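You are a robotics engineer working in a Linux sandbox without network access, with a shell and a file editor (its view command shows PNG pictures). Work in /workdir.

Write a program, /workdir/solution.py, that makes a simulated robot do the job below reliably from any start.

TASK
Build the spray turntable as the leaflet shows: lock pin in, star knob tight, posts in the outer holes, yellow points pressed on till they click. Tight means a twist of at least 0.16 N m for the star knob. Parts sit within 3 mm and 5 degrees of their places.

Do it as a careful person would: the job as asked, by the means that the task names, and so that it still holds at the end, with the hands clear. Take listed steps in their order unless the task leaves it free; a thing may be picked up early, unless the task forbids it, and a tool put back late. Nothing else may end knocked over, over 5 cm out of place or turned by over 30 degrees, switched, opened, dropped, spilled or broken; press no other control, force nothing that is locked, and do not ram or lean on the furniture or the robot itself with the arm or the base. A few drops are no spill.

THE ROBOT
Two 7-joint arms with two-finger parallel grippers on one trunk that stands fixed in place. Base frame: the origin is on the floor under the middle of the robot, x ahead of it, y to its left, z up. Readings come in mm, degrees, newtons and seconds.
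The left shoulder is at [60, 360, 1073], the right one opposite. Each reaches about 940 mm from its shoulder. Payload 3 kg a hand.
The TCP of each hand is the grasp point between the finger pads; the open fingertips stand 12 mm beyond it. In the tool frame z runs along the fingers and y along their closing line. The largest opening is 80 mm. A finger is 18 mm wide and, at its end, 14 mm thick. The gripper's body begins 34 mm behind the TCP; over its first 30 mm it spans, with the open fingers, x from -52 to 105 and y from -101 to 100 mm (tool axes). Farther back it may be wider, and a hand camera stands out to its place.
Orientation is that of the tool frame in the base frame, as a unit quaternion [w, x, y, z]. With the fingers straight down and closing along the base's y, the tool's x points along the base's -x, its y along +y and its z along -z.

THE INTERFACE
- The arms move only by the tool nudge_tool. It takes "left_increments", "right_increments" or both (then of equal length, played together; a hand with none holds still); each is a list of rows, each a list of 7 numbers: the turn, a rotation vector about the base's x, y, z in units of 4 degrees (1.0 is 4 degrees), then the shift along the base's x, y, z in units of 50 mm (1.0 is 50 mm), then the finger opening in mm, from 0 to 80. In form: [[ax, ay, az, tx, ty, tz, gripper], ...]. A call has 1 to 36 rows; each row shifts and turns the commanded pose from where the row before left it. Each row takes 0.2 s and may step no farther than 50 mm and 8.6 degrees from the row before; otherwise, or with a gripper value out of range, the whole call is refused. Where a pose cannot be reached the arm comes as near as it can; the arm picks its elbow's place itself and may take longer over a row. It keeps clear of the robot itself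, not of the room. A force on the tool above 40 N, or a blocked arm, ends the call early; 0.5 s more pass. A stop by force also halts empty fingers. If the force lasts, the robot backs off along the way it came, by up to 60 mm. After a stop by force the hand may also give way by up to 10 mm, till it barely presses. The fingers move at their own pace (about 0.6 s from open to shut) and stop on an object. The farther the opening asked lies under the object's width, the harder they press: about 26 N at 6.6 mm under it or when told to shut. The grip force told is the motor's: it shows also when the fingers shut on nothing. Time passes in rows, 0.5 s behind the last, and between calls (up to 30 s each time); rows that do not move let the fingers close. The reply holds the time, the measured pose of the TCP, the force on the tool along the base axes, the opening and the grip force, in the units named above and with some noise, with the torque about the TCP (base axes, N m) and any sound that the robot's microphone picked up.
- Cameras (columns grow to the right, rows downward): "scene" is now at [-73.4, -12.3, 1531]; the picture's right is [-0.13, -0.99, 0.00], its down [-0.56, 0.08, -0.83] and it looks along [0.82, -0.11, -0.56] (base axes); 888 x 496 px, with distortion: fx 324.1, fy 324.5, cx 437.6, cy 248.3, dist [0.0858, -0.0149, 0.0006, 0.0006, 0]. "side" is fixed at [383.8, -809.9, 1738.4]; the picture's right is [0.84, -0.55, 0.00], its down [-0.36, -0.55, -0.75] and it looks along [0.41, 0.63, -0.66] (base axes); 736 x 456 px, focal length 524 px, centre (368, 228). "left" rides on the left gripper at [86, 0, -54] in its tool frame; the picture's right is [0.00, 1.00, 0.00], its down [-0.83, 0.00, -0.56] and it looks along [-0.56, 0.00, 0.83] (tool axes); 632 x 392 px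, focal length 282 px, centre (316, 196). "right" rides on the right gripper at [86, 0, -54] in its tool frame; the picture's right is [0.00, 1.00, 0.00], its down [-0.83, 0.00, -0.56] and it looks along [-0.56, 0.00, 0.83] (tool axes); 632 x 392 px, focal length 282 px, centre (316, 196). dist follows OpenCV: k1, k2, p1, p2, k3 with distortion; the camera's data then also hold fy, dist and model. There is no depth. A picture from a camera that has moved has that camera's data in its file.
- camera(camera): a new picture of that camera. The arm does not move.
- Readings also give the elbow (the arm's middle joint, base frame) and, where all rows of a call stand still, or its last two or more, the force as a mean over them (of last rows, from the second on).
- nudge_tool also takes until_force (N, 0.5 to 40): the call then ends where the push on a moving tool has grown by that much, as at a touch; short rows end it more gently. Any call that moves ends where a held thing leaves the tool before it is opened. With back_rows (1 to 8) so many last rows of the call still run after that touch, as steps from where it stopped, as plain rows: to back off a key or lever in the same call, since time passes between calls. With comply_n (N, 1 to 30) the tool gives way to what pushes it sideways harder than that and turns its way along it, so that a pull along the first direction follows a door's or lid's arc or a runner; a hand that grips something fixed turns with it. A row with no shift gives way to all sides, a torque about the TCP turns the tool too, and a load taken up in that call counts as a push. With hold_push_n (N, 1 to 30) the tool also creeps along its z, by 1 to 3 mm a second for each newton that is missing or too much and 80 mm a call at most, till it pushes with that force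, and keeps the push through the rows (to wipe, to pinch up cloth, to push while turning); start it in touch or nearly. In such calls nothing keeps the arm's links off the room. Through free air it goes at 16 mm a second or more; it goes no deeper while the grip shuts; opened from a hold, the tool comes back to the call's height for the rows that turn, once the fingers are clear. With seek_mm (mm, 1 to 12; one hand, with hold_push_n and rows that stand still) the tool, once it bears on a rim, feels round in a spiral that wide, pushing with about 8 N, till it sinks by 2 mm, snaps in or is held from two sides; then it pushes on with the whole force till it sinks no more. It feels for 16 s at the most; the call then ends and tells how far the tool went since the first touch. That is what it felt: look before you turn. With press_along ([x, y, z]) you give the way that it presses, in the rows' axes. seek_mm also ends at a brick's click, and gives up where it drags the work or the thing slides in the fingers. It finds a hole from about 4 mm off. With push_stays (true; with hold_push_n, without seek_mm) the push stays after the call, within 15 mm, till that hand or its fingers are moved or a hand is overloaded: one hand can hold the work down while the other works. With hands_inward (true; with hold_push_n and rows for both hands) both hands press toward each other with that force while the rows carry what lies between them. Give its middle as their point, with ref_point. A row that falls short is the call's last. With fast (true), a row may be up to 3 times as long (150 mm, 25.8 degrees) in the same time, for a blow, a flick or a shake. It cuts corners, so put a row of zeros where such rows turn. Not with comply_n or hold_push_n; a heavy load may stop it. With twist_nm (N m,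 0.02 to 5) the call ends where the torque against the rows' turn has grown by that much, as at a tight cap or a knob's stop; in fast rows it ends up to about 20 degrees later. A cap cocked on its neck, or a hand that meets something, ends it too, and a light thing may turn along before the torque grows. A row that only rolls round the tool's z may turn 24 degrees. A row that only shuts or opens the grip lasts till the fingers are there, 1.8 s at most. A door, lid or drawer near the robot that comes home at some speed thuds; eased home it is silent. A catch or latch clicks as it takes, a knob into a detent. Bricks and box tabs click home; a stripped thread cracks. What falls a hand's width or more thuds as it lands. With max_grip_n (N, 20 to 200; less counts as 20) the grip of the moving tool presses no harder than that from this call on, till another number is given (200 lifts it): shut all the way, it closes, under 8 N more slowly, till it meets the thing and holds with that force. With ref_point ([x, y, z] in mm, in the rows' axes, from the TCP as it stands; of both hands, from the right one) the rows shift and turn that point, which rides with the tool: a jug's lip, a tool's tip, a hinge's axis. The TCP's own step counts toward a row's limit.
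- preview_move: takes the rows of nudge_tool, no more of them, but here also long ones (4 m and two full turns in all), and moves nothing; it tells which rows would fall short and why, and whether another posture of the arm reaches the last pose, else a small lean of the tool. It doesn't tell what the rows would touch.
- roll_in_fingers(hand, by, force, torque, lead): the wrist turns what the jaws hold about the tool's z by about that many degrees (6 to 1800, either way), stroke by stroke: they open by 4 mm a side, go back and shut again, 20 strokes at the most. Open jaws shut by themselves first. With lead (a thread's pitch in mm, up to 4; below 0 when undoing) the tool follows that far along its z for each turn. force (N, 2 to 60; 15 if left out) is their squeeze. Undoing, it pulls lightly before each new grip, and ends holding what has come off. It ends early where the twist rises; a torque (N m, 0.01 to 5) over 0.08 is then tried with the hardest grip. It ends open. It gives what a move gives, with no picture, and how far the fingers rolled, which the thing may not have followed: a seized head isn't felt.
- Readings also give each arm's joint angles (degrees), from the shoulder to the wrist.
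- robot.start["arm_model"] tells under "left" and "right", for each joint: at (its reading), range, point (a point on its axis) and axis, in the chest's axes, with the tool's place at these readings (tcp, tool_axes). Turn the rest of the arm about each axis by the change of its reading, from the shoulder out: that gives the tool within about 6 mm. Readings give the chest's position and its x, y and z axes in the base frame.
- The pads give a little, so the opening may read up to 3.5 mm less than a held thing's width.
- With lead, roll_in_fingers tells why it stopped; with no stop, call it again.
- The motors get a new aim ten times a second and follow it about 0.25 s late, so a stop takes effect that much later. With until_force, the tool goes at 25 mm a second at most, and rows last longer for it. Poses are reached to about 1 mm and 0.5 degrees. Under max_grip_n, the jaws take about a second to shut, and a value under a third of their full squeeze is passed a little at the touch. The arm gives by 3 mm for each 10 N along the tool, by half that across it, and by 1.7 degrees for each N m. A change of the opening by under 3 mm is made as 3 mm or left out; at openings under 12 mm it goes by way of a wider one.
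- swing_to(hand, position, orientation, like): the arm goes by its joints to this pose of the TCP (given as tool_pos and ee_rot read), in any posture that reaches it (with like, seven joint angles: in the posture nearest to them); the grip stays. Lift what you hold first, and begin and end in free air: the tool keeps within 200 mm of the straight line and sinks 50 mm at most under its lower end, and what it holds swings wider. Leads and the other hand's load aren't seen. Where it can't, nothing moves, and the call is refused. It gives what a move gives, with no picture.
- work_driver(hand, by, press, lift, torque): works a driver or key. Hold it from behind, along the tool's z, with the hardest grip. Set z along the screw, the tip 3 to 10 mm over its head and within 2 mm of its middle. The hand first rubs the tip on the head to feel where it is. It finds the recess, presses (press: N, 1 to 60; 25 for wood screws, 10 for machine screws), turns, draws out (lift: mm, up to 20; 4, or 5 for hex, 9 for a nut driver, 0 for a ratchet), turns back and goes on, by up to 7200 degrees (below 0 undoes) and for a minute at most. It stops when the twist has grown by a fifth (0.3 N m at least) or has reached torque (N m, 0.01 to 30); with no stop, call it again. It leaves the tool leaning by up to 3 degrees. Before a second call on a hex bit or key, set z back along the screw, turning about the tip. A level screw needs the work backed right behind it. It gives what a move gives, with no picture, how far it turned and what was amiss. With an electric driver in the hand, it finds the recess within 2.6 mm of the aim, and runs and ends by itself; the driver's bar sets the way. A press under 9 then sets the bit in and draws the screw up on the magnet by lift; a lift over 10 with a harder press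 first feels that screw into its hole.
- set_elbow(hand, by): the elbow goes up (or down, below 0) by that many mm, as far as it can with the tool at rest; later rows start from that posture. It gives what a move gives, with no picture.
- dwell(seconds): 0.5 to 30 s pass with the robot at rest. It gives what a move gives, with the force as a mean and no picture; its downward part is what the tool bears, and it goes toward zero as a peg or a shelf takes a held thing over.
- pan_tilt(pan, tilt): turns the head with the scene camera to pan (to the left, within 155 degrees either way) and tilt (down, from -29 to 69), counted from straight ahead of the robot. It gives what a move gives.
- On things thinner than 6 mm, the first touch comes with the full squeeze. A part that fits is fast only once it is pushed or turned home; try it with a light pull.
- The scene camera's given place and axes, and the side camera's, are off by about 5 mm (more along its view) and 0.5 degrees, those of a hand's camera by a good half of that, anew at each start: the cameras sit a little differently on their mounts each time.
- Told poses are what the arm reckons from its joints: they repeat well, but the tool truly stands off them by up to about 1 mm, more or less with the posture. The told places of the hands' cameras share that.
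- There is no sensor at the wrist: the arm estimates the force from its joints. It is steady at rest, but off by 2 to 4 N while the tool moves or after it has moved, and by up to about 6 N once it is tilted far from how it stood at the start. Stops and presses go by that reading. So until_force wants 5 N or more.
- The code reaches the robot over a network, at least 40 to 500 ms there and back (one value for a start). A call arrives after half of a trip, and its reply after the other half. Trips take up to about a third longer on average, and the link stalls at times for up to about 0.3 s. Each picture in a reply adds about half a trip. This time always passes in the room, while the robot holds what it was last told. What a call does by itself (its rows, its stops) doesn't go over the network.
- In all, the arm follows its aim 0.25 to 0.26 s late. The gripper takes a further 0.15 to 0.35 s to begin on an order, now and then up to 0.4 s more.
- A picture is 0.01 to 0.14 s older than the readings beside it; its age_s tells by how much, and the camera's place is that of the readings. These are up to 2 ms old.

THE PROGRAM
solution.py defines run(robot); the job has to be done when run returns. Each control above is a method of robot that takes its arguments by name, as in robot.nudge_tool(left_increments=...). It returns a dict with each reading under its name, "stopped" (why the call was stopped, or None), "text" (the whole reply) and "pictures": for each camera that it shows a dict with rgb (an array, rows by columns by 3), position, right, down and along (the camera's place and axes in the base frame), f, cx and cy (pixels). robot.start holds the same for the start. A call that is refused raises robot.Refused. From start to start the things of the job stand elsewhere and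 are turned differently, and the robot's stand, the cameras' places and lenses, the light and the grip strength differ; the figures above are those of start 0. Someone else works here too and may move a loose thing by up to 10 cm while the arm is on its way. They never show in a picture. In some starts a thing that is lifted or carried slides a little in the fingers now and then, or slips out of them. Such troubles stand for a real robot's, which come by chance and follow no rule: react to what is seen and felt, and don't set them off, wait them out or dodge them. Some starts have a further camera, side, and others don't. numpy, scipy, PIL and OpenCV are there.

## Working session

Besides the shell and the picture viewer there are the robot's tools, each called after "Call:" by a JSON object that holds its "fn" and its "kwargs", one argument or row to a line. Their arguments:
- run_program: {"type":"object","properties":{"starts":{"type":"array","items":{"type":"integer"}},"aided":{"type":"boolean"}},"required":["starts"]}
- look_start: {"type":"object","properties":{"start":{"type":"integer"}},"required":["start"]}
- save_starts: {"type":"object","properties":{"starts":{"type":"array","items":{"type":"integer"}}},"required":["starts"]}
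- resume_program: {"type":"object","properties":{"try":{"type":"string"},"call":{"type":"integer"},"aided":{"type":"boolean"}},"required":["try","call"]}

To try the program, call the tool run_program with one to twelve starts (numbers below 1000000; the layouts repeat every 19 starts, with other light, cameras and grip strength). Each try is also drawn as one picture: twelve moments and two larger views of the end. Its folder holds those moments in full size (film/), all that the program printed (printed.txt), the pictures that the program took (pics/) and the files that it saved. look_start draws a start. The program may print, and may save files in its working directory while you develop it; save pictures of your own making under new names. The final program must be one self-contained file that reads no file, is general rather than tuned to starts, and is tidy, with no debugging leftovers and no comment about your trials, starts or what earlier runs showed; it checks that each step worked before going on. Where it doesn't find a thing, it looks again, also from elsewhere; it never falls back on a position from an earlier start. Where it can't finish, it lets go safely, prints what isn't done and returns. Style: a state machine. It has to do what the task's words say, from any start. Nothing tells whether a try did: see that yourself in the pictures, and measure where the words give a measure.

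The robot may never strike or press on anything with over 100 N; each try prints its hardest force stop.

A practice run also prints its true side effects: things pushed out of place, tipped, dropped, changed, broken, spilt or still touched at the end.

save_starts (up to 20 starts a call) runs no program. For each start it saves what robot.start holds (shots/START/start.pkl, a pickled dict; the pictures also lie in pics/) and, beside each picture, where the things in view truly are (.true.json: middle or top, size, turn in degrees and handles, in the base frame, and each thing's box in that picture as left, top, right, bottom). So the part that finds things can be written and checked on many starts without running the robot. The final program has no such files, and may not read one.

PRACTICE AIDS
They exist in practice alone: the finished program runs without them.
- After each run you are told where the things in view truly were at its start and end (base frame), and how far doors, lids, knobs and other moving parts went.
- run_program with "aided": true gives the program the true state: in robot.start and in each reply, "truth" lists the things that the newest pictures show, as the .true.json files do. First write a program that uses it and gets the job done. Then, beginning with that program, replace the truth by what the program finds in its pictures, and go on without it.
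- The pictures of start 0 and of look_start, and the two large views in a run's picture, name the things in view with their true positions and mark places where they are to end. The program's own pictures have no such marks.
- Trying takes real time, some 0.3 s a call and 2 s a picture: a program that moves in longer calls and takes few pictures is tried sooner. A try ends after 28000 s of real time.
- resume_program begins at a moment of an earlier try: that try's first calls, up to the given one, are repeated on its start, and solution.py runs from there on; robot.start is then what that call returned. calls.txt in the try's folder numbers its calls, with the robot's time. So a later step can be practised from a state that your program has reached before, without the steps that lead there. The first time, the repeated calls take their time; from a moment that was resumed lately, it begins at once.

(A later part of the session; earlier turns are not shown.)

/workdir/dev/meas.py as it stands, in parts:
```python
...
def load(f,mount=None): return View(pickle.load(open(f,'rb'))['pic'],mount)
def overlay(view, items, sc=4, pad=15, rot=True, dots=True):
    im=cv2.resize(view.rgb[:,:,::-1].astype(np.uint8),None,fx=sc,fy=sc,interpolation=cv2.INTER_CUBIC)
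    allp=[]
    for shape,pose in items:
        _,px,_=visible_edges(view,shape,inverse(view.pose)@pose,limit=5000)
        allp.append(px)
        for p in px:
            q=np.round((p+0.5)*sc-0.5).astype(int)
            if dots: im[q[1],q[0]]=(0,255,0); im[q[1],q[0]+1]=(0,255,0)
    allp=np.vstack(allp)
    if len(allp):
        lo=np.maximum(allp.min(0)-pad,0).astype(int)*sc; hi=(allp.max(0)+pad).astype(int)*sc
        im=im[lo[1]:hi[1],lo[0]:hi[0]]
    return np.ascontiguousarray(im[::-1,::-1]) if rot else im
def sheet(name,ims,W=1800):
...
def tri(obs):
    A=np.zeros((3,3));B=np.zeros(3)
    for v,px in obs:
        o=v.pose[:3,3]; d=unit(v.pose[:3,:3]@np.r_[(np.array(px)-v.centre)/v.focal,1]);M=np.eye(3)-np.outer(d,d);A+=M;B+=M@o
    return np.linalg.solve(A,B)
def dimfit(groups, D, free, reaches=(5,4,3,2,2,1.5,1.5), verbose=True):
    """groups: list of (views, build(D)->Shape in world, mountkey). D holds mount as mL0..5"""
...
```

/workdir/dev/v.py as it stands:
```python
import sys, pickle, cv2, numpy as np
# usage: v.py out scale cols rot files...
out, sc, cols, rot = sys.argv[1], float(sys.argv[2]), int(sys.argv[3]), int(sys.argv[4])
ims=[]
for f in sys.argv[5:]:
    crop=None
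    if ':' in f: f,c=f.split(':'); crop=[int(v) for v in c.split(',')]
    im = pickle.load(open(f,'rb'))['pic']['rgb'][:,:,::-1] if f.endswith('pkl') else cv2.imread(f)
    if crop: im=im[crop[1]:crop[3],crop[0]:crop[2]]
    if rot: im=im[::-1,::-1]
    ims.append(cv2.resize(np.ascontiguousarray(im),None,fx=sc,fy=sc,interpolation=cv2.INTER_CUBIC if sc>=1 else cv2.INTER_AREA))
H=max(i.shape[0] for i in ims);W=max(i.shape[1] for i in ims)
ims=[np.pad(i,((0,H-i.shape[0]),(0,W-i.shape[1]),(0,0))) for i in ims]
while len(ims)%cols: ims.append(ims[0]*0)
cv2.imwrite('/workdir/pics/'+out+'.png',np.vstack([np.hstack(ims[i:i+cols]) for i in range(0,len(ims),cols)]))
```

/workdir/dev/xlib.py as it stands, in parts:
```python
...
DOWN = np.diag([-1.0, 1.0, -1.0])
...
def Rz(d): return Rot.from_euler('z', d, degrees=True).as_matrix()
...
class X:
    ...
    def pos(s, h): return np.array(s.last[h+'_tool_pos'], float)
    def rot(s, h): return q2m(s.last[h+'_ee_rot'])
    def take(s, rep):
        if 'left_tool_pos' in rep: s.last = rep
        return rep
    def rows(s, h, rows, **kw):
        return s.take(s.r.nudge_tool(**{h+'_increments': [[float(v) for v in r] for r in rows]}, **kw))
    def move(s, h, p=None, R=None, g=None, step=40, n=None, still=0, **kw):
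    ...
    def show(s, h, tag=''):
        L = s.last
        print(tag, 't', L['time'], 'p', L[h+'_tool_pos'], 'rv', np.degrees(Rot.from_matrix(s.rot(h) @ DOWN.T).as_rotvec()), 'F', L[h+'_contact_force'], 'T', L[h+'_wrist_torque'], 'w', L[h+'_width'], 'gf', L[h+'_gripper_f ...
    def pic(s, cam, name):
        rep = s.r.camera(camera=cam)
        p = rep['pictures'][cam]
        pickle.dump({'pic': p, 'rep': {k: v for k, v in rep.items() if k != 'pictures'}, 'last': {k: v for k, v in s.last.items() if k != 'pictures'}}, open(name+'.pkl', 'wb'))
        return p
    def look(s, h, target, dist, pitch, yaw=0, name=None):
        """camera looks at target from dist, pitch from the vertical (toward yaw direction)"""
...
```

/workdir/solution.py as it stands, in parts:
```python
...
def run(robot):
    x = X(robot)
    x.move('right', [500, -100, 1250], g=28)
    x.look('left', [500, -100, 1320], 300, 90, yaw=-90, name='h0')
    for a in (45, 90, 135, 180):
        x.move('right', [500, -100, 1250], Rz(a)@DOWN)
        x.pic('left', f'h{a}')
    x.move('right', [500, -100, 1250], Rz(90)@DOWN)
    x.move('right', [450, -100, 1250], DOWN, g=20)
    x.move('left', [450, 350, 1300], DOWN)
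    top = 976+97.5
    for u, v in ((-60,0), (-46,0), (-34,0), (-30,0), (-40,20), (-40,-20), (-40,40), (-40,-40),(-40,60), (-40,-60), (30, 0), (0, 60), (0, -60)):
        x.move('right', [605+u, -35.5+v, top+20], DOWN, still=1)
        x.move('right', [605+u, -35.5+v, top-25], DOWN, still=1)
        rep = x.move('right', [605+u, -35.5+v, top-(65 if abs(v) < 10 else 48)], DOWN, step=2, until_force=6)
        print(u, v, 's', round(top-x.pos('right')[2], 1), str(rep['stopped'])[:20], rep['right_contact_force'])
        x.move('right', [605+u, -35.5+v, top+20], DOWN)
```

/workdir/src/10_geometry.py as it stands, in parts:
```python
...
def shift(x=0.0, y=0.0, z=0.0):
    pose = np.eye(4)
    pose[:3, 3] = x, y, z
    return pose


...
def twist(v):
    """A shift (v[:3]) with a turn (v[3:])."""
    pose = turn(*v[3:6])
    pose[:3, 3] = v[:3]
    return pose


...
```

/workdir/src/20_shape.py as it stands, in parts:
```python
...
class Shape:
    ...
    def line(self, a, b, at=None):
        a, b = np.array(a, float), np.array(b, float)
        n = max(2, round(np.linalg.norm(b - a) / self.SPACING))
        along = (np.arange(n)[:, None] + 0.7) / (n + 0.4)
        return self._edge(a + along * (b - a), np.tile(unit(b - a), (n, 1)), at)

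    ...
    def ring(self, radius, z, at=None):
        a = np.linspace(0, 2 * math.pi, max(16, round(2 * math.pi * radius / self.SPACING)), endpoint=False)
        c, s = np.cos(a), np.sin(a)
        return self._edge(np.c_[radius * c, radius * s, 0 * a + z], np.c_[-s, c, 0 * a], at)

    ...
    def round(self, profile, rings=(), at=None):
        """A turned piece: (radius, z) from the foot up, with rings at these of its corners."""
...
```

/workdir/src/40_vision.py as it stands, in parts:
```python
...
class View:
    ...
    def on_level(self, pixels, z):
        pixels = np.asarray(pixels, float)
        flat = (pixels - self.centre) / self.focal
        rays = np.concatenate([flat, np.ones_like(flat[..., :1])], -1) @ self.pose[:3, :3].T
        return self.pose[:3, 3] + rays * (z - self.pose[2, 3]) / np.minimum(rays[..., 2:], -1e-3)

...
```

View /workdir/pics/a.png

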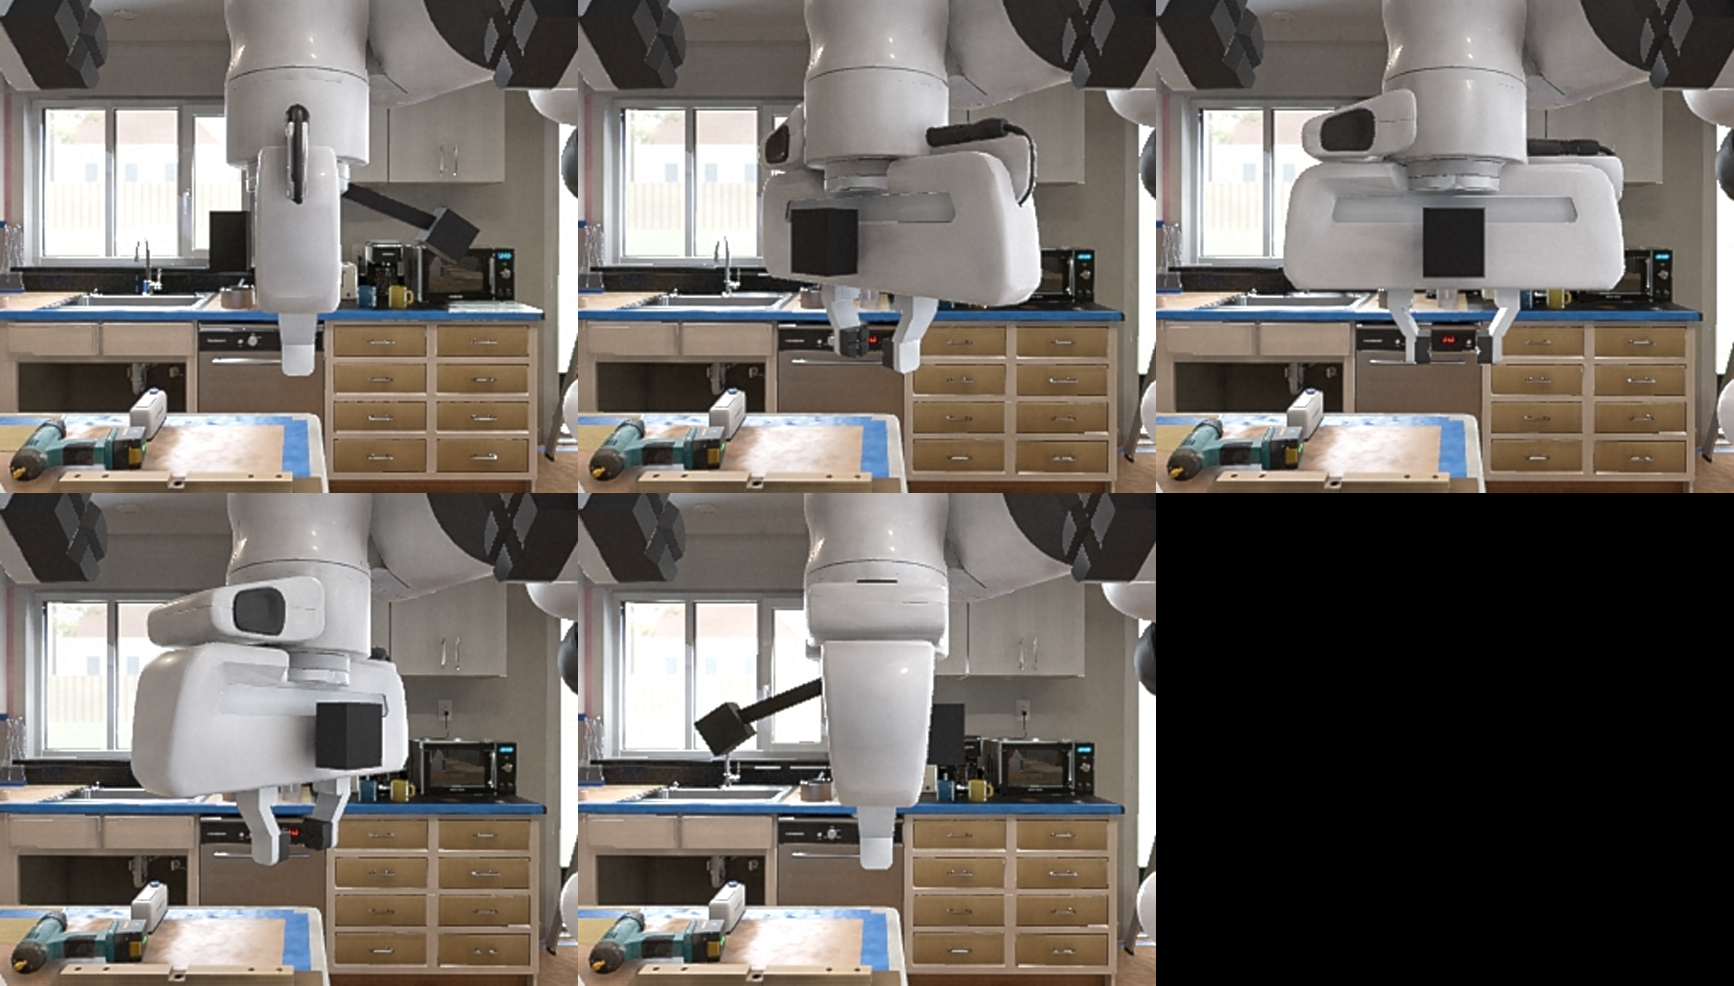

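```bash
cd /workdir; cat > dev/m4.py <<'EOF'
exec(open('/workdir/dev/meas.py').read())
R='/workdir/runs/003_start1/';R2='/workdir/runs/002_start1/'
D={f'R{i}':0. for i in range(6)}
D.update(hb=14,hz=15,pr=10,pz=34.5,pc=1.2,gr=4,gz=43,cr=12,cz0=8,cz=13,ct=1,ctz=34,sh=6.5,s1=65,s2=95,sr=4.3,l1=100,l2=135,ln=10.5,sn=12.5,lh=6.5,sw=10,lw=12,ah=18,cy=-247,cd=56)
def right(D):
    g=type('o',(),D); s=Shape()
    po=Shape().round([(g.pr,g.hz),(g.pr,g.pz),(g.pr-g.pc,g.pz+g.pc)],rings=(0,1)).round([(g.gr,g.pz+g.pc),(g.gr,g.gz),(g.gr-1.5,45)],rings=(2,)).box((-g.hb,g.hb),(-g.hb,g.hb),(0,g.hz))
    co=Shape().round([(g.cr,0),(g.cr,g.cz),(g.ct,g.ctz)],rings=(0,1))
    for i in range(4): s.add(po,shift(520+56*i,-310,976)).add(co,shift(520+g.cd*i,g.cy,976))
    sa=Shape().box((-110,110),(-g.sw,g.sw),(0,g.ah)).ring(g.sh,g.ah)
    la=Shape().box((-150,-g.ln),(-g.lw,g.lw),(0,g.ah)).box((g.ln,150),(-g.lw,g.lw),(0,g.ah)).ring(g.lh,9)
    for k in (1,-1):
        for a in (g.s1,g.s2): sa.ring(g.sr,g.ah,shift(k*a))
        for a in (g.l1,g.l2): la.ring(g.sr,g.ah,shift(k*a))
        for y in (g.sw,-g.sw): sa.line((k*g.sn,y,0),(k*g.sn,y,9))
    return s.add(sa,shift(620,-370,976)).add(la,shift(655,-430,976))
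vs=[load(R+n+'.pkl') for n in 'pc0 pc1 pc2 arm0 arm1 arm2 arm3'.split()]
K=list(D)
D=dimfit([(vs,right,'R')],D,K[:6],(14,12,10,8,6,5,4,3))
D=dimfit([(vs,right,'R')],D,K,(7,6,5,4,3,2,2,1.5))
sheet('a',[overlay(vs[i],[(right(D),np.eye(4))],2.4,5) for i in (2,3,5,6)])
M=twist([-0.41,2.6,4.05,.44,.06,.06])
la=load(R2+'leaf_all.pkl',M); l6=load(R2+'leaf6.pkl',M); l0=load(R2+'leaf0.pkl',M);l7=load(R2+'leaf7.pkl',M)
def A(u,v): return (631.5-(u+.5)/2.5,391.5-(v+.5)/2.5)
def B(u,v): return (631.5-(u+.5)/1.5,391.5-(v+.5)/1.5)
print('top left',tri([(la,A(261,164)),(l0,B(260,143))]),'bottom left',tri([(la,A(193,972)),(l6,B(87,1145-588))]))
print('inner br',tri([(la,A(1359,953)),(l7,B(1882-948,1117-588))]),'inner bl',tri([(la,A(220,949)),(l6,B(119,1120-588))]))
kp2=load(R+'kp2.pkl',M); b2=load(R+'base2.pkl',M); p2=load(R+'plat2.pkl',M)
def P(u,v,ox,oy): return (465.5-(u-ox+.5)/2+.0, 319.5-(v-oy+.5)/2)
print('stand foot',b2.on_level(P(700,731,600,500),976),kp2.on_level(P(1556,682,1200,500),976),p2.on_level(P(1672,138,1200,0),976))
EOF
time python3 dev/m4.py
```

```text
share 0.546 R0=0.07 R1=2.88 R2=-0.50 R3=0.18 R4=-0.09 R5=0.08
share 0.608 R0=-0.01 R1=2.79 R2=-0.25 R3=0.19 R4=-0.06 R5=0.13 hb=13.88 hz=15.16 pr=9.74 pz=35.43 pc=1.20 gr=3.99 gz=42.56 cr=12.11 cz0=8.00 cz=9.17 ct=1.44 ctz=34.21 sh=6.35 s1=59.99 s2=93.85 sr=4.18 l1=95.06 l2=131.75 ln=10.50 sn=12.58 lh=6.16 sw=10.07 lw=11.91 ah=17.60 cy=-246.70 cd=56.22Traceback (most recent call last):
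  File "/workdir/dev/m4.py", line 21, in <module>
    sheet('a',[overlay(vs[i],[(right(D),np.eye(4))],2.4,5) for i in (2,3,5,6)])
               ~~~~~~~^^^^^^^^^^^^^^^^^^^^^^^^^^^^^^^^^^^^
  File "<string>", line 17, in overlay
TypeError: slice indices must be integers or None or have an __index__ method

real	0m7.561s
user	0m8.379s
sys	0m0.328s
```

View /workdir/pics/a.png

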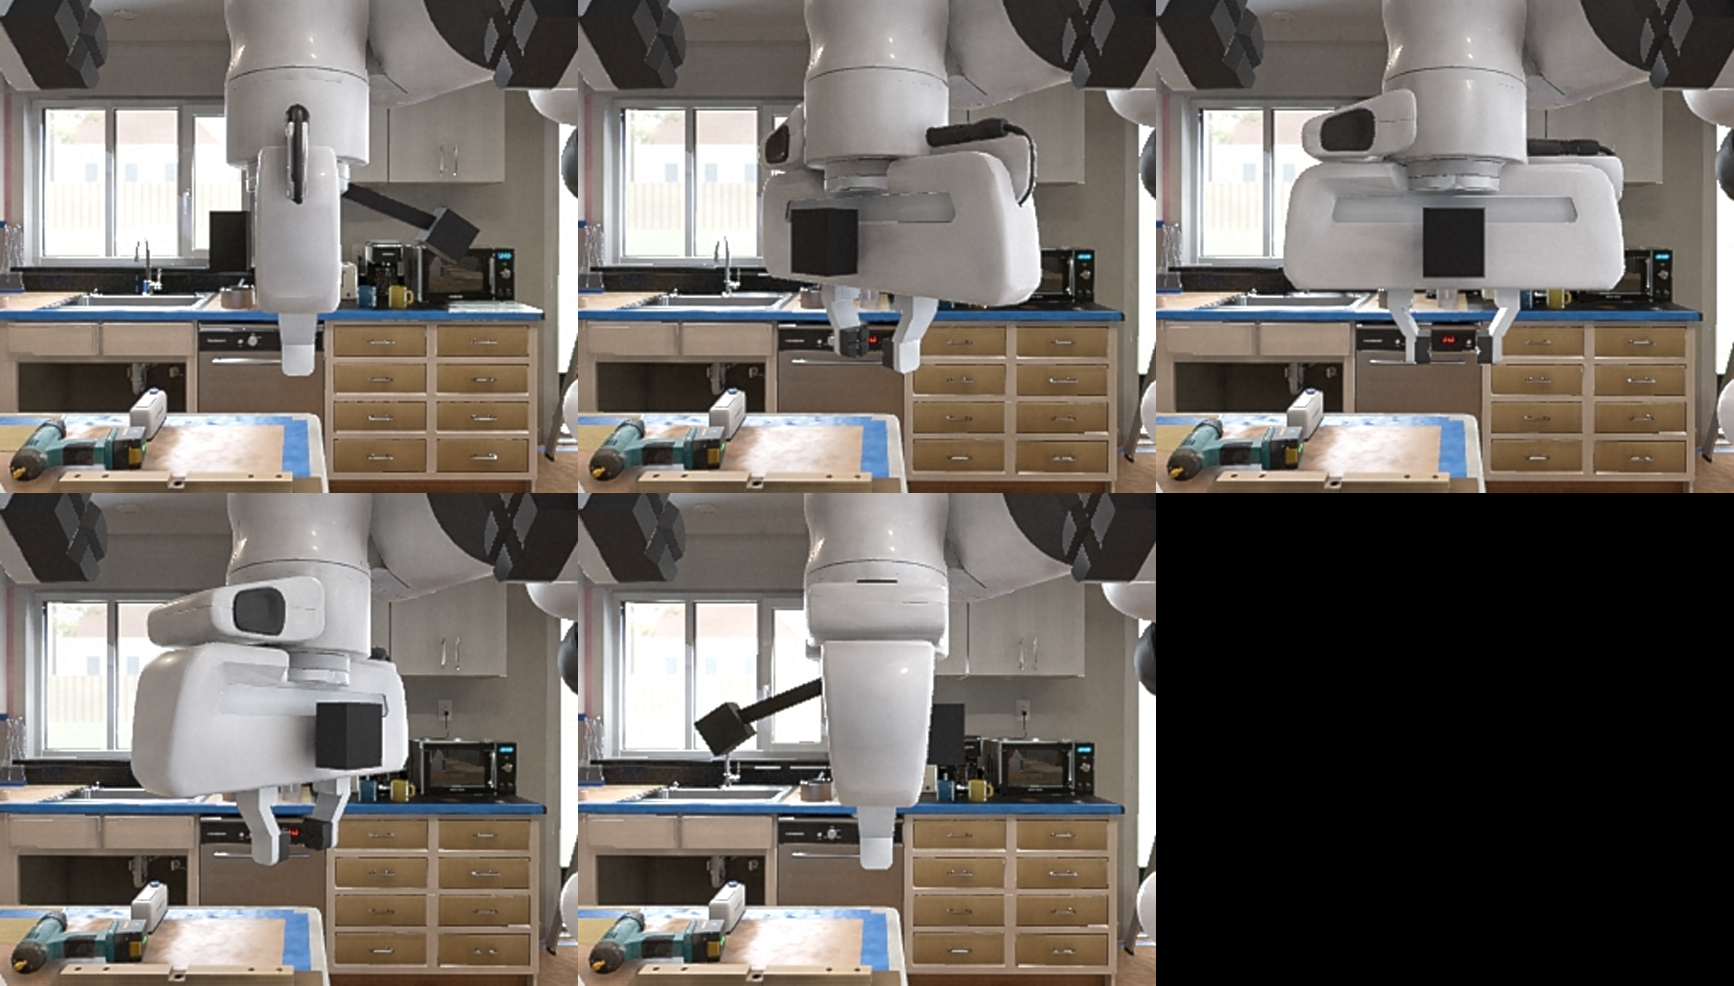

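```bash
cd /workdir; sed -i 's/lo=np.maximum(allp.min(0)-pad,0).astype(int)\*sc; hi=(allp.max(0)+pad).astype(int)\*sc/lo=(np.maximum(allp.min(0)-pad,0)*sc).astype(int); hi=((allp.max(0)+pad)*sc).astype(int)/' dev/meas.py; python3 dev/m4.py | tail -3
cat >> dev/xlib.py <<'EOF'
    def go(s, h, p, R=None, g=None):
        s.move(h, p, R, g)
        return s.move(h, p, R, g, still=1)
    def yawto(s, h, a):
        cur = s.yaw.get(h, 0) if hasattr(s, 'yaw') else 0
        s.yaw = getattr(s, 'yaw', {}); s.yaw[h] = a
        if abs(a-cur) > 100: s.move(h, None, Rz((a+cur)/2)@DOWN)
        return Rz(a)@DOWN
    def pick(s, h, p, yaw, opening, name, safe=1130):
        p = np.array(p, float)+[0, 0, 976]
        R = s.yawto(h, yaw)
        s.move(h, [p[0], p[1], safe], R, opening)
        s.go(h, p+[0, 0, 50], R); s.pic(h, name+'_pre')
        s.go(h, p, R); s.show(h, name+' at')
        s.move(h, p, R, 0, still=5); s.show(h, name+' shut')
        s.pic(h, name+'_shut')
        s.move(h, [p[0], p[1], safe], R, step=25, still=3); s.show(h, name+' lifted')
        s.pic(h, name+'_lift')
    def put(s, h, p, yaw, above, opening, name, force=8, safe=1130, over=3, release=True):
        p = np.array(p, float)+[0, 0, 976]
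        R = s.yawto(h, yaw)
        s.move(h, [p[0], p[1], safe], R, step=25)
        s.go(h, p+[0, 0, above], R); s.pic(h, name+'_over'); s.show(h, name+' over')
        rep = s.move(h, p-[0, 0, over], R, step=3, until_force=force); s.show(h, name+' down')
        print('   short by', s.pos(h)-p, [l for l in rep['text'].split('\n') if 'sound' in l or 'hear' in l])
        if s.pos(h)[2]-p[2] > 2.5:
            rep = s.rows(h, [[0]*7]*3, hold_push_n=8, seek_mm=3); s.show(h, name+' seek')
            print('   short by', s.pos(h)-p, rep['text'][-400:])
        s.pic(h, name+'_down')
        if release: s.leave(h, opening, name, safe)
    def leave(s, h, opening, name, safe=1130):
        s.move(h, None, None, opening, still=4)
        q = s.pos(h); s.move(h, q+[0, 0, 40], step=10); s.pic(h, name+'_left')
        s.move(h, [q[0], q[1], safe])
EOF
cat > dev/e1.py <<'EOF'
def run(robot):
    x = X(robot)
    B = np.array([605., -35, 0])
    x.move('right', [400, -400, 1300])
    for i, (d, yaw) in enumerate([((62, 0), 0), ((-62, 0), 0), ((0, 62), 90), ((0, -62), -90)]):
        x.pick('left', [525, 176+58*i, 17], 0, 42, f'roller{i}')
        x.put('left', B+[d[0], d[1], 33+3], yaw, 30, 36, f'roller{i}')
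    x.pick('left', [595, 350, 42], 0, 40, 'bush', 1150)
    x.put('left', B+[0, 0, 66], 0, 80, 32, 'bush', safe=1150, over=0)
    x.pick('left', [730, 280, 21.5], 0, 72, 'plat', 1120)
    x.put('left', B+[0, 0, 47+21.5], 0, 60, 66, 'plat', safe=1120)
    x.pick('left', [595, 165, 45], 0, 36, 'pin')
    x.put('left', B+[-51.6, -51.6, 55+14], -20, 40, 30, 'pin')
    x.move('left', [450, 350, 1250], x.yawto('left', 0))
    x.pick('right', [655-42, -430, 14], 0, 42, 'long')
    x.put('right', B+[0, -42, 65+14], 90, 45, 36, 'long')
    x.pick('right', [620-42, -370, 14], 0, 40, 'short')
    x.put('right', B+[-42, 0, 65+14], 0, 45, 32, 'short')
    x.move('right', [400, -400, 1250])
    x.pick('left', [595, 292, 18], 0, 46, 'wash')
    x.put('left', B+[0, 0, 83+14], 0, 22, 42, 'wash', over=0)
    x.pick('left', [595, 227, 25], 0, 54, 'knob', 1150)
    x.put('left', B+[0, 0, 97+25], 0, 15, 52, 'knob', release=False, safe=1150)
EOF
cat dev/xlib.py dev/e1.py > solution.py
```

```text
top left [ 888.4   172.88 1286.88] bottom left [ 737.8   170.86 1031.79]
inner br [ 742.73 -235.23 1034.71] inner bl [ 744.6   166.24 1033.28]
stand foot [739.82  92.46 976.  ] [746.32 162.94 976.  ] [907.6  170.54 976.  ]
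```

Call:
{"fn": "run_program", "kwargs": {
  "starts": [1]
}}

```text
start 1: the program ran to its end; ended at 284 s after 221 calls; force stops 0; side effects: tt knob is still touched; picture: runs/006_start1/film.png
truly, at the start (base frame, mm): nylon roller middle [525.0, 350.0, 990.0], turned -89.0 degrees; nylon roller middle [525.0, 292.0, 990.0], turned -89.0 degrees; nylon roller middle [525.0, 234.0, 990.0], turned -89.0 degrees; nylon roller middle [525.0, 176.0, 990.0], turned -89.0 degrees; bronze bushing middle [595.0, 350.0, 996.0], turned -90.0 degrees; platter middle [730.0, 280.0, 994.0], turned -90.0 degrees; long arm middle [655.0, -430.0, 985.0], turned 0.0 degrees; short arm middle [620.0, -370.0, 985.0], turned 0.0 degrees; thick washer middle [595.0, 292.0, 985.0], turned -90.0 degrees; lock pin middle [595.0, 165.0, 1000.0], turned -90.0 degrees; riser post middle [520.0, -310.0, 999.0], turned -90.0 degrees; riser post middle [576.0, -310.0, 999.0], turned -90.0 degrees; riser post middle [632.0, -310.0, 999.0], turned -90.0 degrees; riser post middle [688.0, -310.0, 999.0], turned -90.0 degrees; star knob middle [595.0, 227.0, 989.0], turned -90.0 degrees; cone point middle [520.0, -247.0, 993.0], turned -90.0 degrees
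truly, at the end (base frame, mm): nylon roller middle [605.0, -97.0, 1008.0], turned 0.0 degrees; nylon roller middle [605.0, 27.0, 1008.0], turned 180.0 degrees; nylon roller middle [542.0, -35.0, 1008.0], turned 90.0 degrees; nylon roller middle [667.0, -35.0, 1008.0], turned -90.0 degrees; bronze bushing middle [605.0, -35.0, 1012.0], turned -88.0 degrees; platter middle [605.0, -35.0, 1040.0], turned -90.0 degrees; long arm middle [605.0, -35.0, 1049.0], turned 90.0 degrees; short arm middle [605.0, -35.0, 1049.0], turned 0.0 degrees; thick washer middle [606.0, -35.0, 1060.0], turned -106.0 degrees; lock pin middle [553.0, -86.0, 1023.0], turned -110.0 degrees; riser post middle [520.0, -310.0, 999.0], turned -90.0 degrees; riser post middle [576.0, -310.0, 999.0], turned -90.0 degrees; riser post middle [632.0, -310.0, 999.0], turned -90.0 degrees; riser post middle [688.0, -310.0, 999.0], turned -90.0 degrees; star knob middle [606.0, -35.0, 1085.0], turned -90.0 degrees; cone point middle [520.0, -247.0, 993.0], turned -90.0 degrees
1 p [563.3, -34.8, 1099.6] rv [-0.23 -0.11  0.23] F [-0.1, -0.3, -0.1] T [0.06, 0.06, -0.12] w 19.2 gf 39.1 stop None
short down t 231.8 p [563.6, -34.9, 1062.0] rv [-0.23 -0.34 -0.46] F [0.1, -0.5, -0.2] T [0.13, 0.17, -0.08] w 19.2 gf 38.8 stop stopped in row 15 (right hand): the force on the tool changed by as much as was asked; the commanded pose now lies on the row's line, as far along as the tool got
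   short by [0.6 0.1 7. ] []
short seek t 237.1 p [562.3, -35.3, 1053.9] rv [ 0.   -0.34  0.34] F [1.1, 0.7, 2.5] T [0.11, 0.21, 0.01] w 19.2 gf 39.4 stop stopped in row 3 (right hand): it sank and bears again, or is held from two sides; the commanded pose is now the measured one
   short by [-0.7 -0.3 -1.1] 0, -295.0, 1372.0]
right joints allow a turn about the tool's z of: [80.0, -240.0]
the right tool went since the first touch: [-1.0, -0.6, -0.1]
chest position: [-0.1, -0.1, 1073.1]
chest axes: [[1.0, 0.0, 0.0], [0.0, 1.0, 0.0], [0.0, 0.0, 1.0]]
head pan, tilt: [-5.9, 39.8]
stopped in row 3 (right hand): it sank and bears again, or is held from two sides; the commanded pose is now the measured one
wash at t 251.4 p [595.1, 291.1, 994.6] rv [ 0.23  0.   -0.23] F [1.1, -0.1, 0.7] T [0.17, 0.33, 0.0] w 45.8 gf 0.0 stop None
wash shut t 253.2 p [595.0, 292.1, 994.6] rv [-0.34  0.    0.34] F [0.4, -1.6, 3.3] T [0.27, 0.19, 0.06] w 28.8 gf 39.0 stop None
wash lifted t 255.6 p [594.2, 292.0, 1129.6] rv [ 0.11 -0.23 -0.23] F [-1.7, -0.1, -0.5] T [0.16, -0.16, -0.06] w 28.8 gf 38.6 stop None
wash over t 260.8 p [605.6, -35.8, 1095.1] rv [-0.34 -0.23 -0.11] F [-0.3, -1.2, -0.4] T [0.31, 0.05, -0.09] w 27.8 gf 34.5 stop None
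wash down t 263.1 p [605.0, -35.2, 1072.1] rv [ 0.34  0.34 -0.11] F [-1.8, -1.5, 1.9] T [0.17, -0.16, -0.09] w 27.5 gf 34.3 stop None
   short by [ 0.  -0.2 -0.9] []
knob at t 273.3 p [595.1, 227.1, 1001.3] rv [ 0.    0.23 -0.34] F [-1.8, -0.7, 0.9] T [0.15, -0.1, 0.08] w 53.8 gf 0.1 stop None
knob shut t 275.1 p [594.4, 227.0, 1000.2] rv [-0.11 -0.23  0.  ] F [-0.9, -1.4, 1.0] T [0.29, -0.06, 0.09] w 39.0 gf 39.0 stop None
knob lifted t 277.6 p [595.4, 227.3, 1150.4] rv [0.   0.11 0.  ] F [0.1, -1.5, -0.2] T [0.26, -0.06, -0.15] w 39.0 gf 38.6 stop None
knob over t 282.2 p [605.3, -34.9, 1112.8] rv [0.   0.23 0.  ] F [-0.2, -0.5, -0.9] T [0.09, -0.07, 0.11] w 39.0 gf 38.9 stop None
knob down t 284.0 p [605.1, -35.3, 1095.4] rv [0.   0.23 0.  ] F [0.4, -1.9, 0.3] T [0.43, 0.07, 0.19] w 39.0 gf 38.9 stop None
   short by [ 0.1 -0.3 -2.6] []
```

```bash
cd /workdir; R=runs/006_start1; grep -E ' (shut|down|seek|lifted) |short by|went since|sound' $R/printed.txt | sed -E 's/ T \[[^]]*\]//; s/stopped in row ([0-9]+) \([a-z]* hand\): /r\1 /; s/; the commanded.*//; s/the force on the tool changed by as much as was asked/touch/' | cut -c1-150 | grep -v lifted | head -44; C=186,130,446,392; python3 dev/v.py a 1.4 5 1 $(for n in roller0_pre roller0_over roller0_down roller2_over roller2_left bush_over bush_left plat_shut plat_over plat_left pin_over pin_left long_over short_over short_left wash_pre wash_over wash_left knob_over knob_down; do echo $R/$n.pkl:$C; done)
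```

```text
roller0 shut t 9.5 p [525.1, 175.7, 992.8] rv [ 0.   -0.11 -0.11] F [0.1, 0.0, 0.7] w 26.9 gf 38.4 stop None
roller0 down t 20.0 p [666.9, -35.5, 1011.2] rv [ 0.   -0.23 -0.11] F [-1.5, 0.9, 6.4] w 26.9 gf 38.7 stop None
   short by [-0.1 -0.5 -0.8] []
roller1 shut t 32.7 p [525.2, 233.6, 994.0] rv [0.   0.   0.46] F [-0.2, 1.4, 4.2] w 26.9 gf 39.1 stop None
roller1 down t 43.1 p [542.4, -35.7, 1012.1] rv [ 0.23  0.   -0.11] F [-0.1, 0.7, 8.1] w 26.9 gf 38.6 stop None
   short by [-0.6 -0.7  0.1] []
roller2 shut t 56.3 p [524.8, 291.8, 992.7] rv [-0.11  0.34 -0.11] F [-0.3, -0.1, 2.1] w 26.9 gf 38.6 stop None
roller2 down t 67.4 p [604.7, 27.2, 1010.2] rv [-0.13 -0.13 90.16] F [-1.1, -0.6, 3.9] w 26.9 gf 38.7 stop None
   short by [-0.3  0.2 -1.8] []
roller3 shut t 81.0 p [525.4, 350.0, 992.5] rv [0.11 0.11 0.23] F [-1.0, -0.7, 0.9] w 26.9 gf 39.6 stop None
roller3 down t 92.9 p [605.1, -97.5, 1010.5] rv [ -0.38  -0.25 -89.84] F [-0.1, 0.4, 4.9] w 26.9 gf 39.0 stop None
   short by [ 0.1 -0.5 -1.5] []
bush shut t 108.2 p [594.6, 350.3, 1017.9] rv [ 0.   -0.11  0.  ] F [0.4, -0.7, 1.4] w 21.4 gf 39.1 stop None
bush down t 122.3 p [604.9, -35.5, 1040.7] rv [ 0.23 -0.23  0.46] F [-4.7, 1.9, 1.8] w 21.4 gf 38.9 stop None
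   short by [-0.1 -0.5 -1.3] []
plat shut t 134.7 p [730.5, 279.9, 997.1] rv [0.   0.   0.11] F [-1.0, -1.5, 0.3] w 51.8 gf 39.0 stop None
plat down t 147.2 p [604.9, -35.4, 1049.2] rv [ 0.   -0.34  0.23] F [1.2, 0.6, -4.3] w 51.8 gf 38.9 stop r21 touch
   short by [-0.1 -0.4  4.7] []
plat seek t 155.1 p [606.3, -35.0, 1043.0] rv [ 0.    0.   -0.11] F [0.5, 0.7, -1.2] w 51.8 gf 39.0 stop r3 it sank and bears again, or is held from t
   short by [ 1.3  0.  -1.5] -58.0, -396.1, 1375.0]
the left tool went since the first touch: [1.3, 0.5, -0.8]
pin shut t 167.3 p [595.8, 164.4, 1020.9] rv [0. 0. 0.] F [-0.8, -0.4, 1.5] w 17.0 gf 39.0 stop None
pin down t 179.6 p [553.5, -86.9, 1044.0] rv [  0.    -0.12 -20.15] F [-0.1, -1.2, 7.8] w 17.0 gf 38.9 stop None
   short by [ 0.1 -0.3 -1. ] []
long shut t 195.5 p [612.9, -429.3, 990.3] rv [-0.11 -0.23  0.  ] F [0.0, -0.9, 0.6] w 23.4 gf 39.0 stop None
long down t 207.4 p [605.3, -76.6, 1054.5] rv [ 0.13  0.13 89.84] F [0.2, 0.2, 2.3] w 23.4 gf 39.2 stop r16 touch
   short by [ 0.3  0.4 -0.5] []
short shut t 220.4 p [577.8, -369.6, 990.2] rv [ 0.11 -0.23 -0.23] F [0.0, 0.2, 0.5] w 19.2 gf 39.0 stop None
short down t 231.8 p [563.6, -34.9, 1062.0] rv [-0.23 -0.34 -0.46] F [0.1, -0.5, -0.2] w 19.2 gf 38.8 stop r15 touch
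   short by [0.6 0.1 7. ] []
short seek t 237.1 p [562.3, -35.3, 1053.9] rv [ 0.   -0.34  0.34] F [1.1, 0.7, 2.5] w 19.2 gf 39.4 stop r3 it sank and bears again, or is held from t
   short by [-0.7 -0.3 -1.1] 0, -295.0, 1372.0]
the right tool went since the first touch: [-1.0, -0.6, -0.1]
wash shut t 253.2 p [595.0, 292.1, 994.6] rv [-0.34  0.    0.34] F [0.4, -1.6, 3.3] w 28.8 gf 39.0 stop None
wash down t 263.1 p [605.0, -35.2, 1072.1] rv [ 0.34  0.34 -0.11] F [-1.8, -1.5, 1.9] w 27.5 gf 34.3 stop None
   short by [ 0.  -0.2 -0.9] []
knob shut t 275.1 p [594.4, 227.0, 1000.2] rv [-0.11 -0.23  0.  ] F [-0.9, -1.4, 1.0] w 39.0 gf 39.0 stop None
knob down t 284.0 p [605.1, -35.3, 1095.4] rv [0.   0.23 0.  ] F [0.4, -1.9, 0.3] w 39.0 gf 38.9 stop None
   short by [ 0.1 -0.3 -2.6] []
```

View /workdir/pics/a.png

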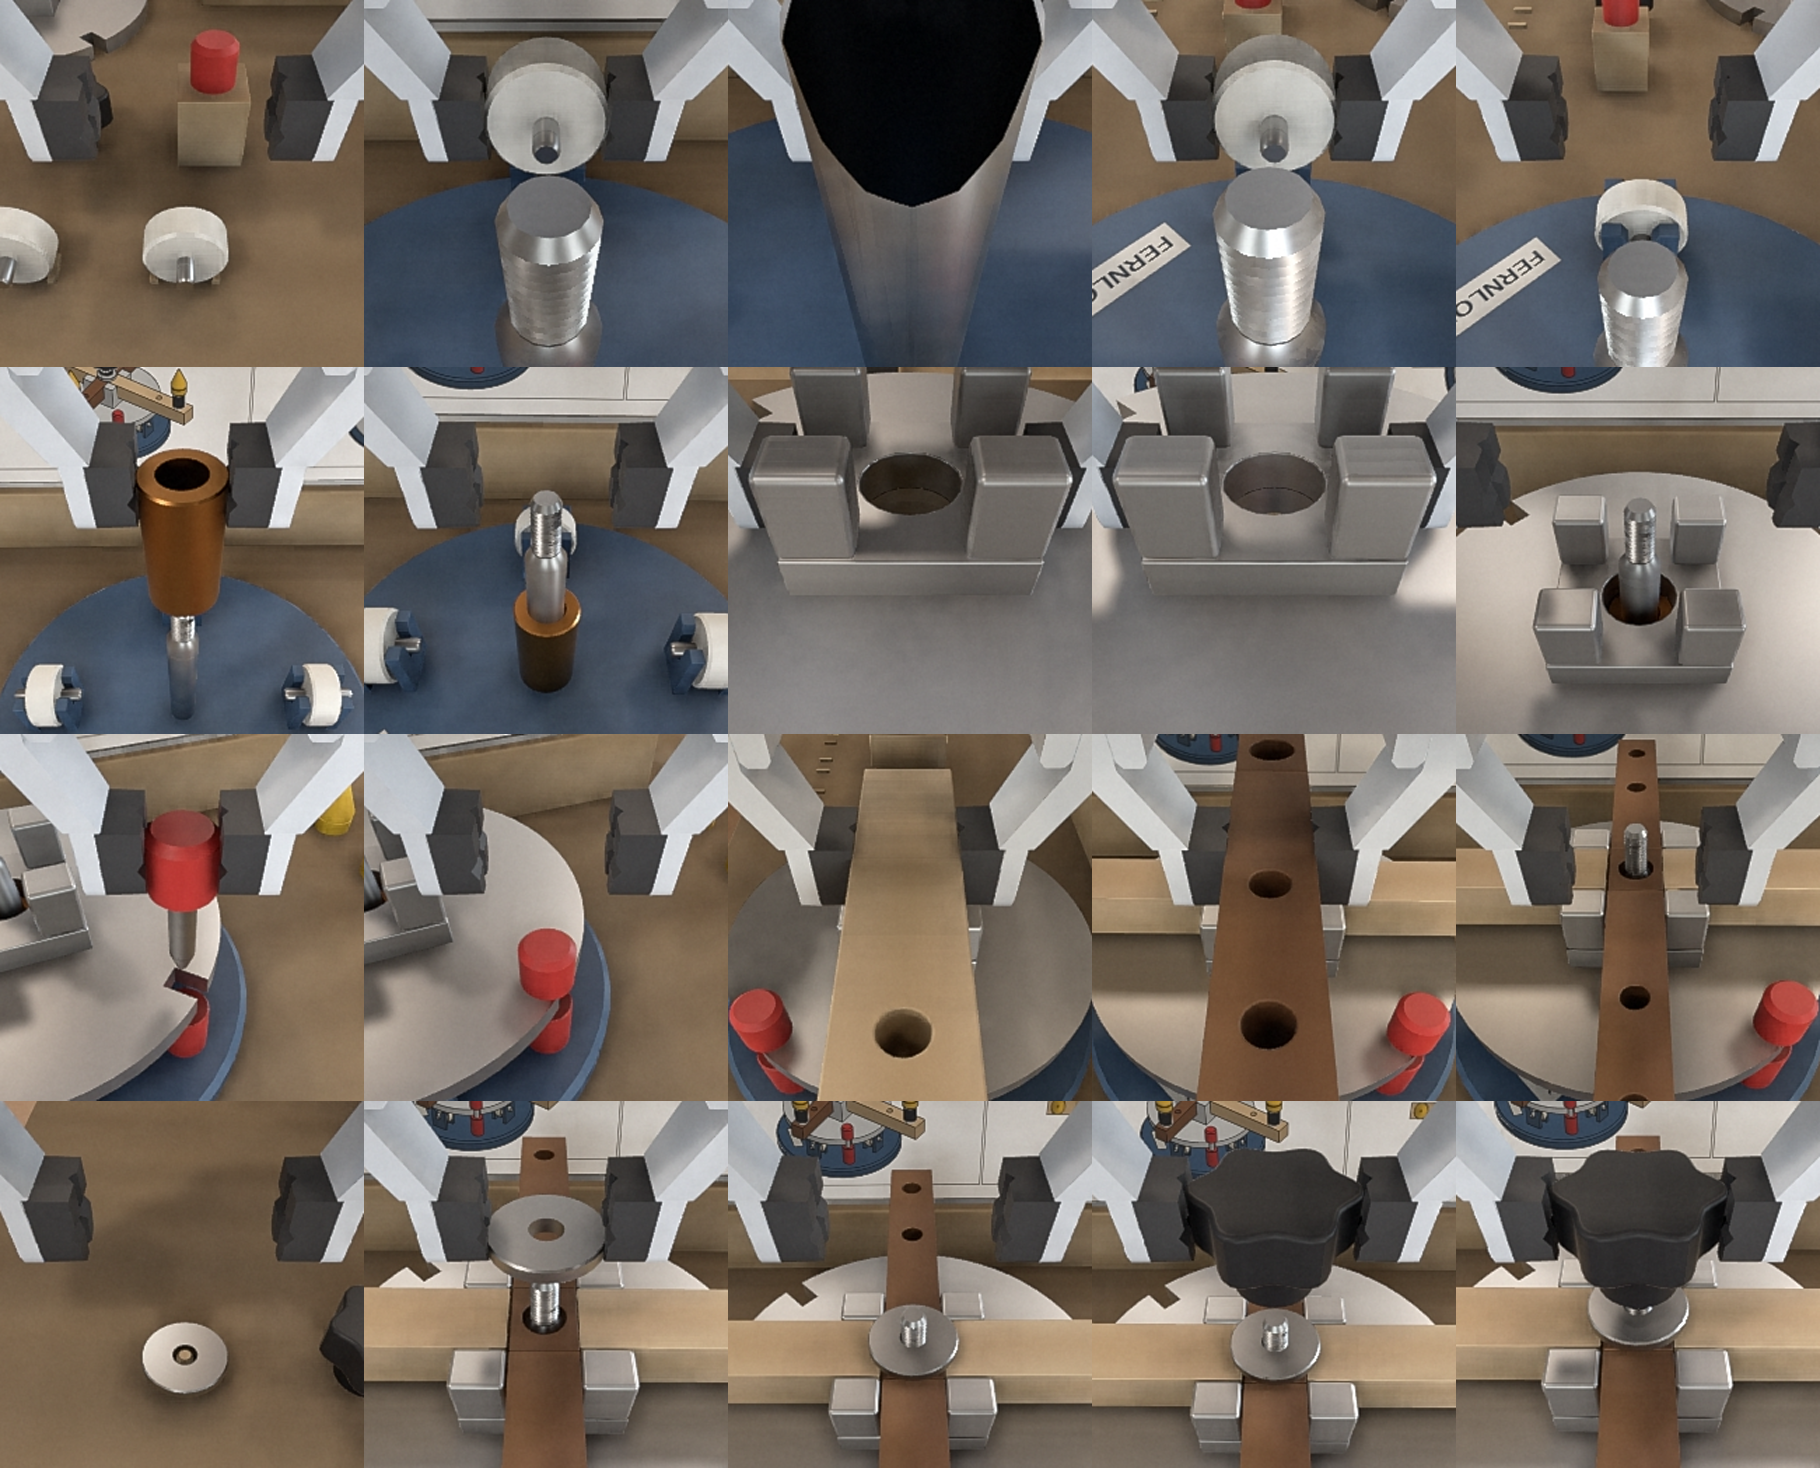

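```bash
cd /workdir; tail -2 runs/006_start1/calls.txt; cat >> dev/xlib.py <<'EOF'
KNOWN = ('time', 'left_', 'right_', 'chest', 'head pan', 'left joints', 'right joints')
def extra(rep): return [l for l in rep['text'].split('\n') if not l.startswith(KNOWN)]
EOF
cat > dev/e1.py <<'EOF'
def run(robot):
    x = X(robot); x.g['left'] = 0
    x.take(robot.dwell(seconds=0.5))
    rep = x.move('left', x.pos('left')-[0, 0, 8], step=1, until_force=6); x.show('left', 'touch'); print(extra(rep))
    rep = x.rows('left', [[0]*7]*5, hold_push_n=6); x.show('left', 'push'); print(extra(rep))
    for i in range(4):
        rep = x.take(robot.roll_in_fingers(hand='left', by=1080, force=30, torque=0.3, lead=1.25)); x.show('left', 'roll'); print(extra(rep))
        x.pic('left', f'roll{i}')
        if rep['stopped']: break
EOF
cat dev/xlib.py dev/e1.py > solution.py
```

```text
220 284.0 s nudge_tool
221 284.1 s camera
```

Call:
{"fn": "resume_program", "kwargs": {
  "try": "006_start1",
  "call": 221
}}

```text
start 1: the program ran to its end; ended at 476 s after 9 calls; force stops 0; side effects: none; picture: runs/007_start1/film.png
truly, at the start (base frame, mm): nylon roller middle [525.0, 350.0, 990.0], turned -89.0 degrees; nylon roller middle [525.0, 292.0, 990.0], turned -89.0 degrees; nylon roller middle [525.0, 234.0, 990.0], turned -89.0 degrees; nylon roller middle [525.0, 176.0, 990.0], turned -89.0 degrees; bronze bushing middle [595.0, 350.0, 996.0], turned -90.0 degrees; platter middle [730.0, 280.0, 994.0], turned -90.0 degrees; long arm middle [655.0, -430.0, 985.0], turned 0.0 degrees; short arm middle [620.0, -370.0, 985.0], turned 0.0 degrees; thick washer middle [595.0, 292.0, 985.0], turned -90.0 degrees; lock pin middle [595.0, 165.0, 1000.0], turned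 -90.0 degrees; riser post middle [520.0, -310.0, 999.0], turned -90.0 degrees; riser post middle [576.0, -310.0, 999.0], turned -90.0 degrees; riser post middle [632.0, -310.0, 999.0], turned -90.0 degrees; riser post middle [688.0, -310.0, 999.0], turned -90.0 degrees; star knob middle [595.0, 227.0, 989.0], turned -90.0 degrees; cone point middle [520.0, -247.0, 993.0], turned -90.0 degrees
truly, at the end (base frame, mm): nylon roller middle [605.0, -97.0, 1008.0], turned 0.0 degrees; nylon roller middle [605.0, 27.0, 1008.0], turned 180.0 degrees; nylon roller middle [543.0, -35.0, 1008.0], turned 90.0 degrees; nylon roller middle [668.0, -35.0, 1008.0], turned -90.0 degrees; bronze bushing middle [605.0, -35.0, 1012.0], turned -88.0 degrees; platter middle [606.0, -35.0, 1040.0], turned -90.0 degrees; long arm middle [605.0, -35.0, 1049.0], turned 90.0 degrees; short arm middle [605.0, -35.0, 1049.0], turned 0.0 degrees; thick washer middle [606.0, -35.0, 1059.0], turned -107.0 degrees; lock pin middle [553.0, -86.0, 1023.0], turned -110.0 degrees; riser post middle [520.0, -310.0, 999.0], turned -90.0 degrees; riser post middle [576.0, -310.0, 999.0], turned -90.0 degrees; riser post middle [632.0, -310.0, 999.0], turned -90.0 degrees; riser post middle [688.0, -310.0, 999.0], turned -90.0 degrees; star knob middle [605.0, -35.0, 1075.0], turned -95.0 degrees; cone point middle [520.0, -247.0, 993.0], turned -90.0 degrees
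touch t 286.2 p [604.6, -35.4, 1094.2] rv [0.   0.34 0.  ] F [-2.8, 0.7, 0.5] T [0.3, 0.15, 0.25] w 39.0 gf 39.0 stop stopped in row 2 (left hand): the force on the tool changed by as much as was asked; the commanded pose now lies on the row's line, as far along as the tool got
["stopped in row 2 (left hand): the force on the tool changed by as much as was asked; the commanded pose now lies on the row's line, as far along as the tool got"]
push t 287.8 p [604.6, -35.4, 1094.1] rv [-0.11  0.23  0.  ] F [-2.5, -1.1, 5.2] T [0.35, 0.21, 0.27] w 39.0 gf 39.6 stop None
[]
roll t 355.4 p [604.9, -35.2, 1090.7] rv [ -1.44   0.36 179.65] F [-0.3, -0.5, 0.4] T [0.16, -0.01, 0.05] w 59.2 gf 0.1 stop None
['fingers rolled: 1080.0', 'strokes: 7']
roll t 425.1 p [605.0, -35.0, 1088.5] rv [ -0.13   0.27 108.39] F [-0.2, -1.3, 1.2] T [0.4, -0.07, -0.08] w 60.2 gf 0.0 stop None
['fingers rolled: 970.0', 'strokes: 6']
roll t 476.1 p [604.8, -35.4, 1087.4] rv [  -0.84    0.42 -124.46] F [-0.2, -0.6, 1.1] T [0.31, -0.2, -0.06] w 60.2 gf 0.1 stop the twist at the wrist rose to the torque asked for
['fingers rolled: 456.0', 'strokes: 5', 'stopped: the twist at the wrist rose to the torque asked for']
```

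```bash
cd /workdir; tail -2 runs/007_start1/calls.txt; cat > dev/e1.py <<'EOF'
def run(robot):
    x = X(robot); x.g['left'] = 0
    B = np.array([605., -35, 0])
    r = x.rows('left', [[0]*7]*8); x.show('left', 'shut')
    r = x.take(robot.dwell(seconds=1)); print(r['left_wrist_torque'])
    for i in range(8):
        r = x.rows('left', [[0, 0, -0.5, 0, 0, 0, 0]]+[[0]*7]*3); print(i, np.degrees(Rot.from_matrix(x.rot('left') @ DOWN.T).as_rotvec())[2].round(1), r['left_wrist_torque'], r['left_width'], extra(r))
        if abs(r['left_wrist_torque'][2]) > 0.55: break
    x.leave('left', 60, 'knob', 1200)
    x.move('left', [450, 350, 1250], Rz(-60)@DOWN)
    holes = [(94, 0), (0, 132), (-94, 0), (0, -132)]
    for i, d in enumerate(holes):
        x.pick('right', [520+56*i, -310, 30], 0, 38, f'post{i}', 1170)
        x.put('right', B+[d[0], d[1], 82+15], 0, 28, 32, f'post{i}', safe=1170)
    for i, d in enumerate(holes):
        x.pick('right', [520+56*i, -247, 14], 0, 42, f'cone{i}', 1170)
        p = B+[d[0], d[1], 976+82+21+14]
        x.move('right', [p[0], p[1], 1170]); x.go('right', p+[0, 0, 22]); x.pic('right', f'cone{i}_over')
        x.move('right', p+[0, 0, 12])
        for k in range(13):
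            r = x.rows('right', [[0, 0, 0, 0, 0, -1.5/50, 0]]+[[0]*7]*2)
            print('  ', i, (x.pos('right')-p).round(1), r['right_contact_force'], r['right_width'], extra(r))
            if r['right_contact_force'][2] > 27: break
        x.pic('right', f'cone{i}_down')
        x.leave('right', 38, f'cone{i}', 1170)
    x.look('right', [605, -35, 1060], 300, 45, name='final')
EOF
cat dev/xlib.py dev/e1.py > solution.py
```

```text
229 476.1 s roll_in_fingers
230 476.1 s camera
```

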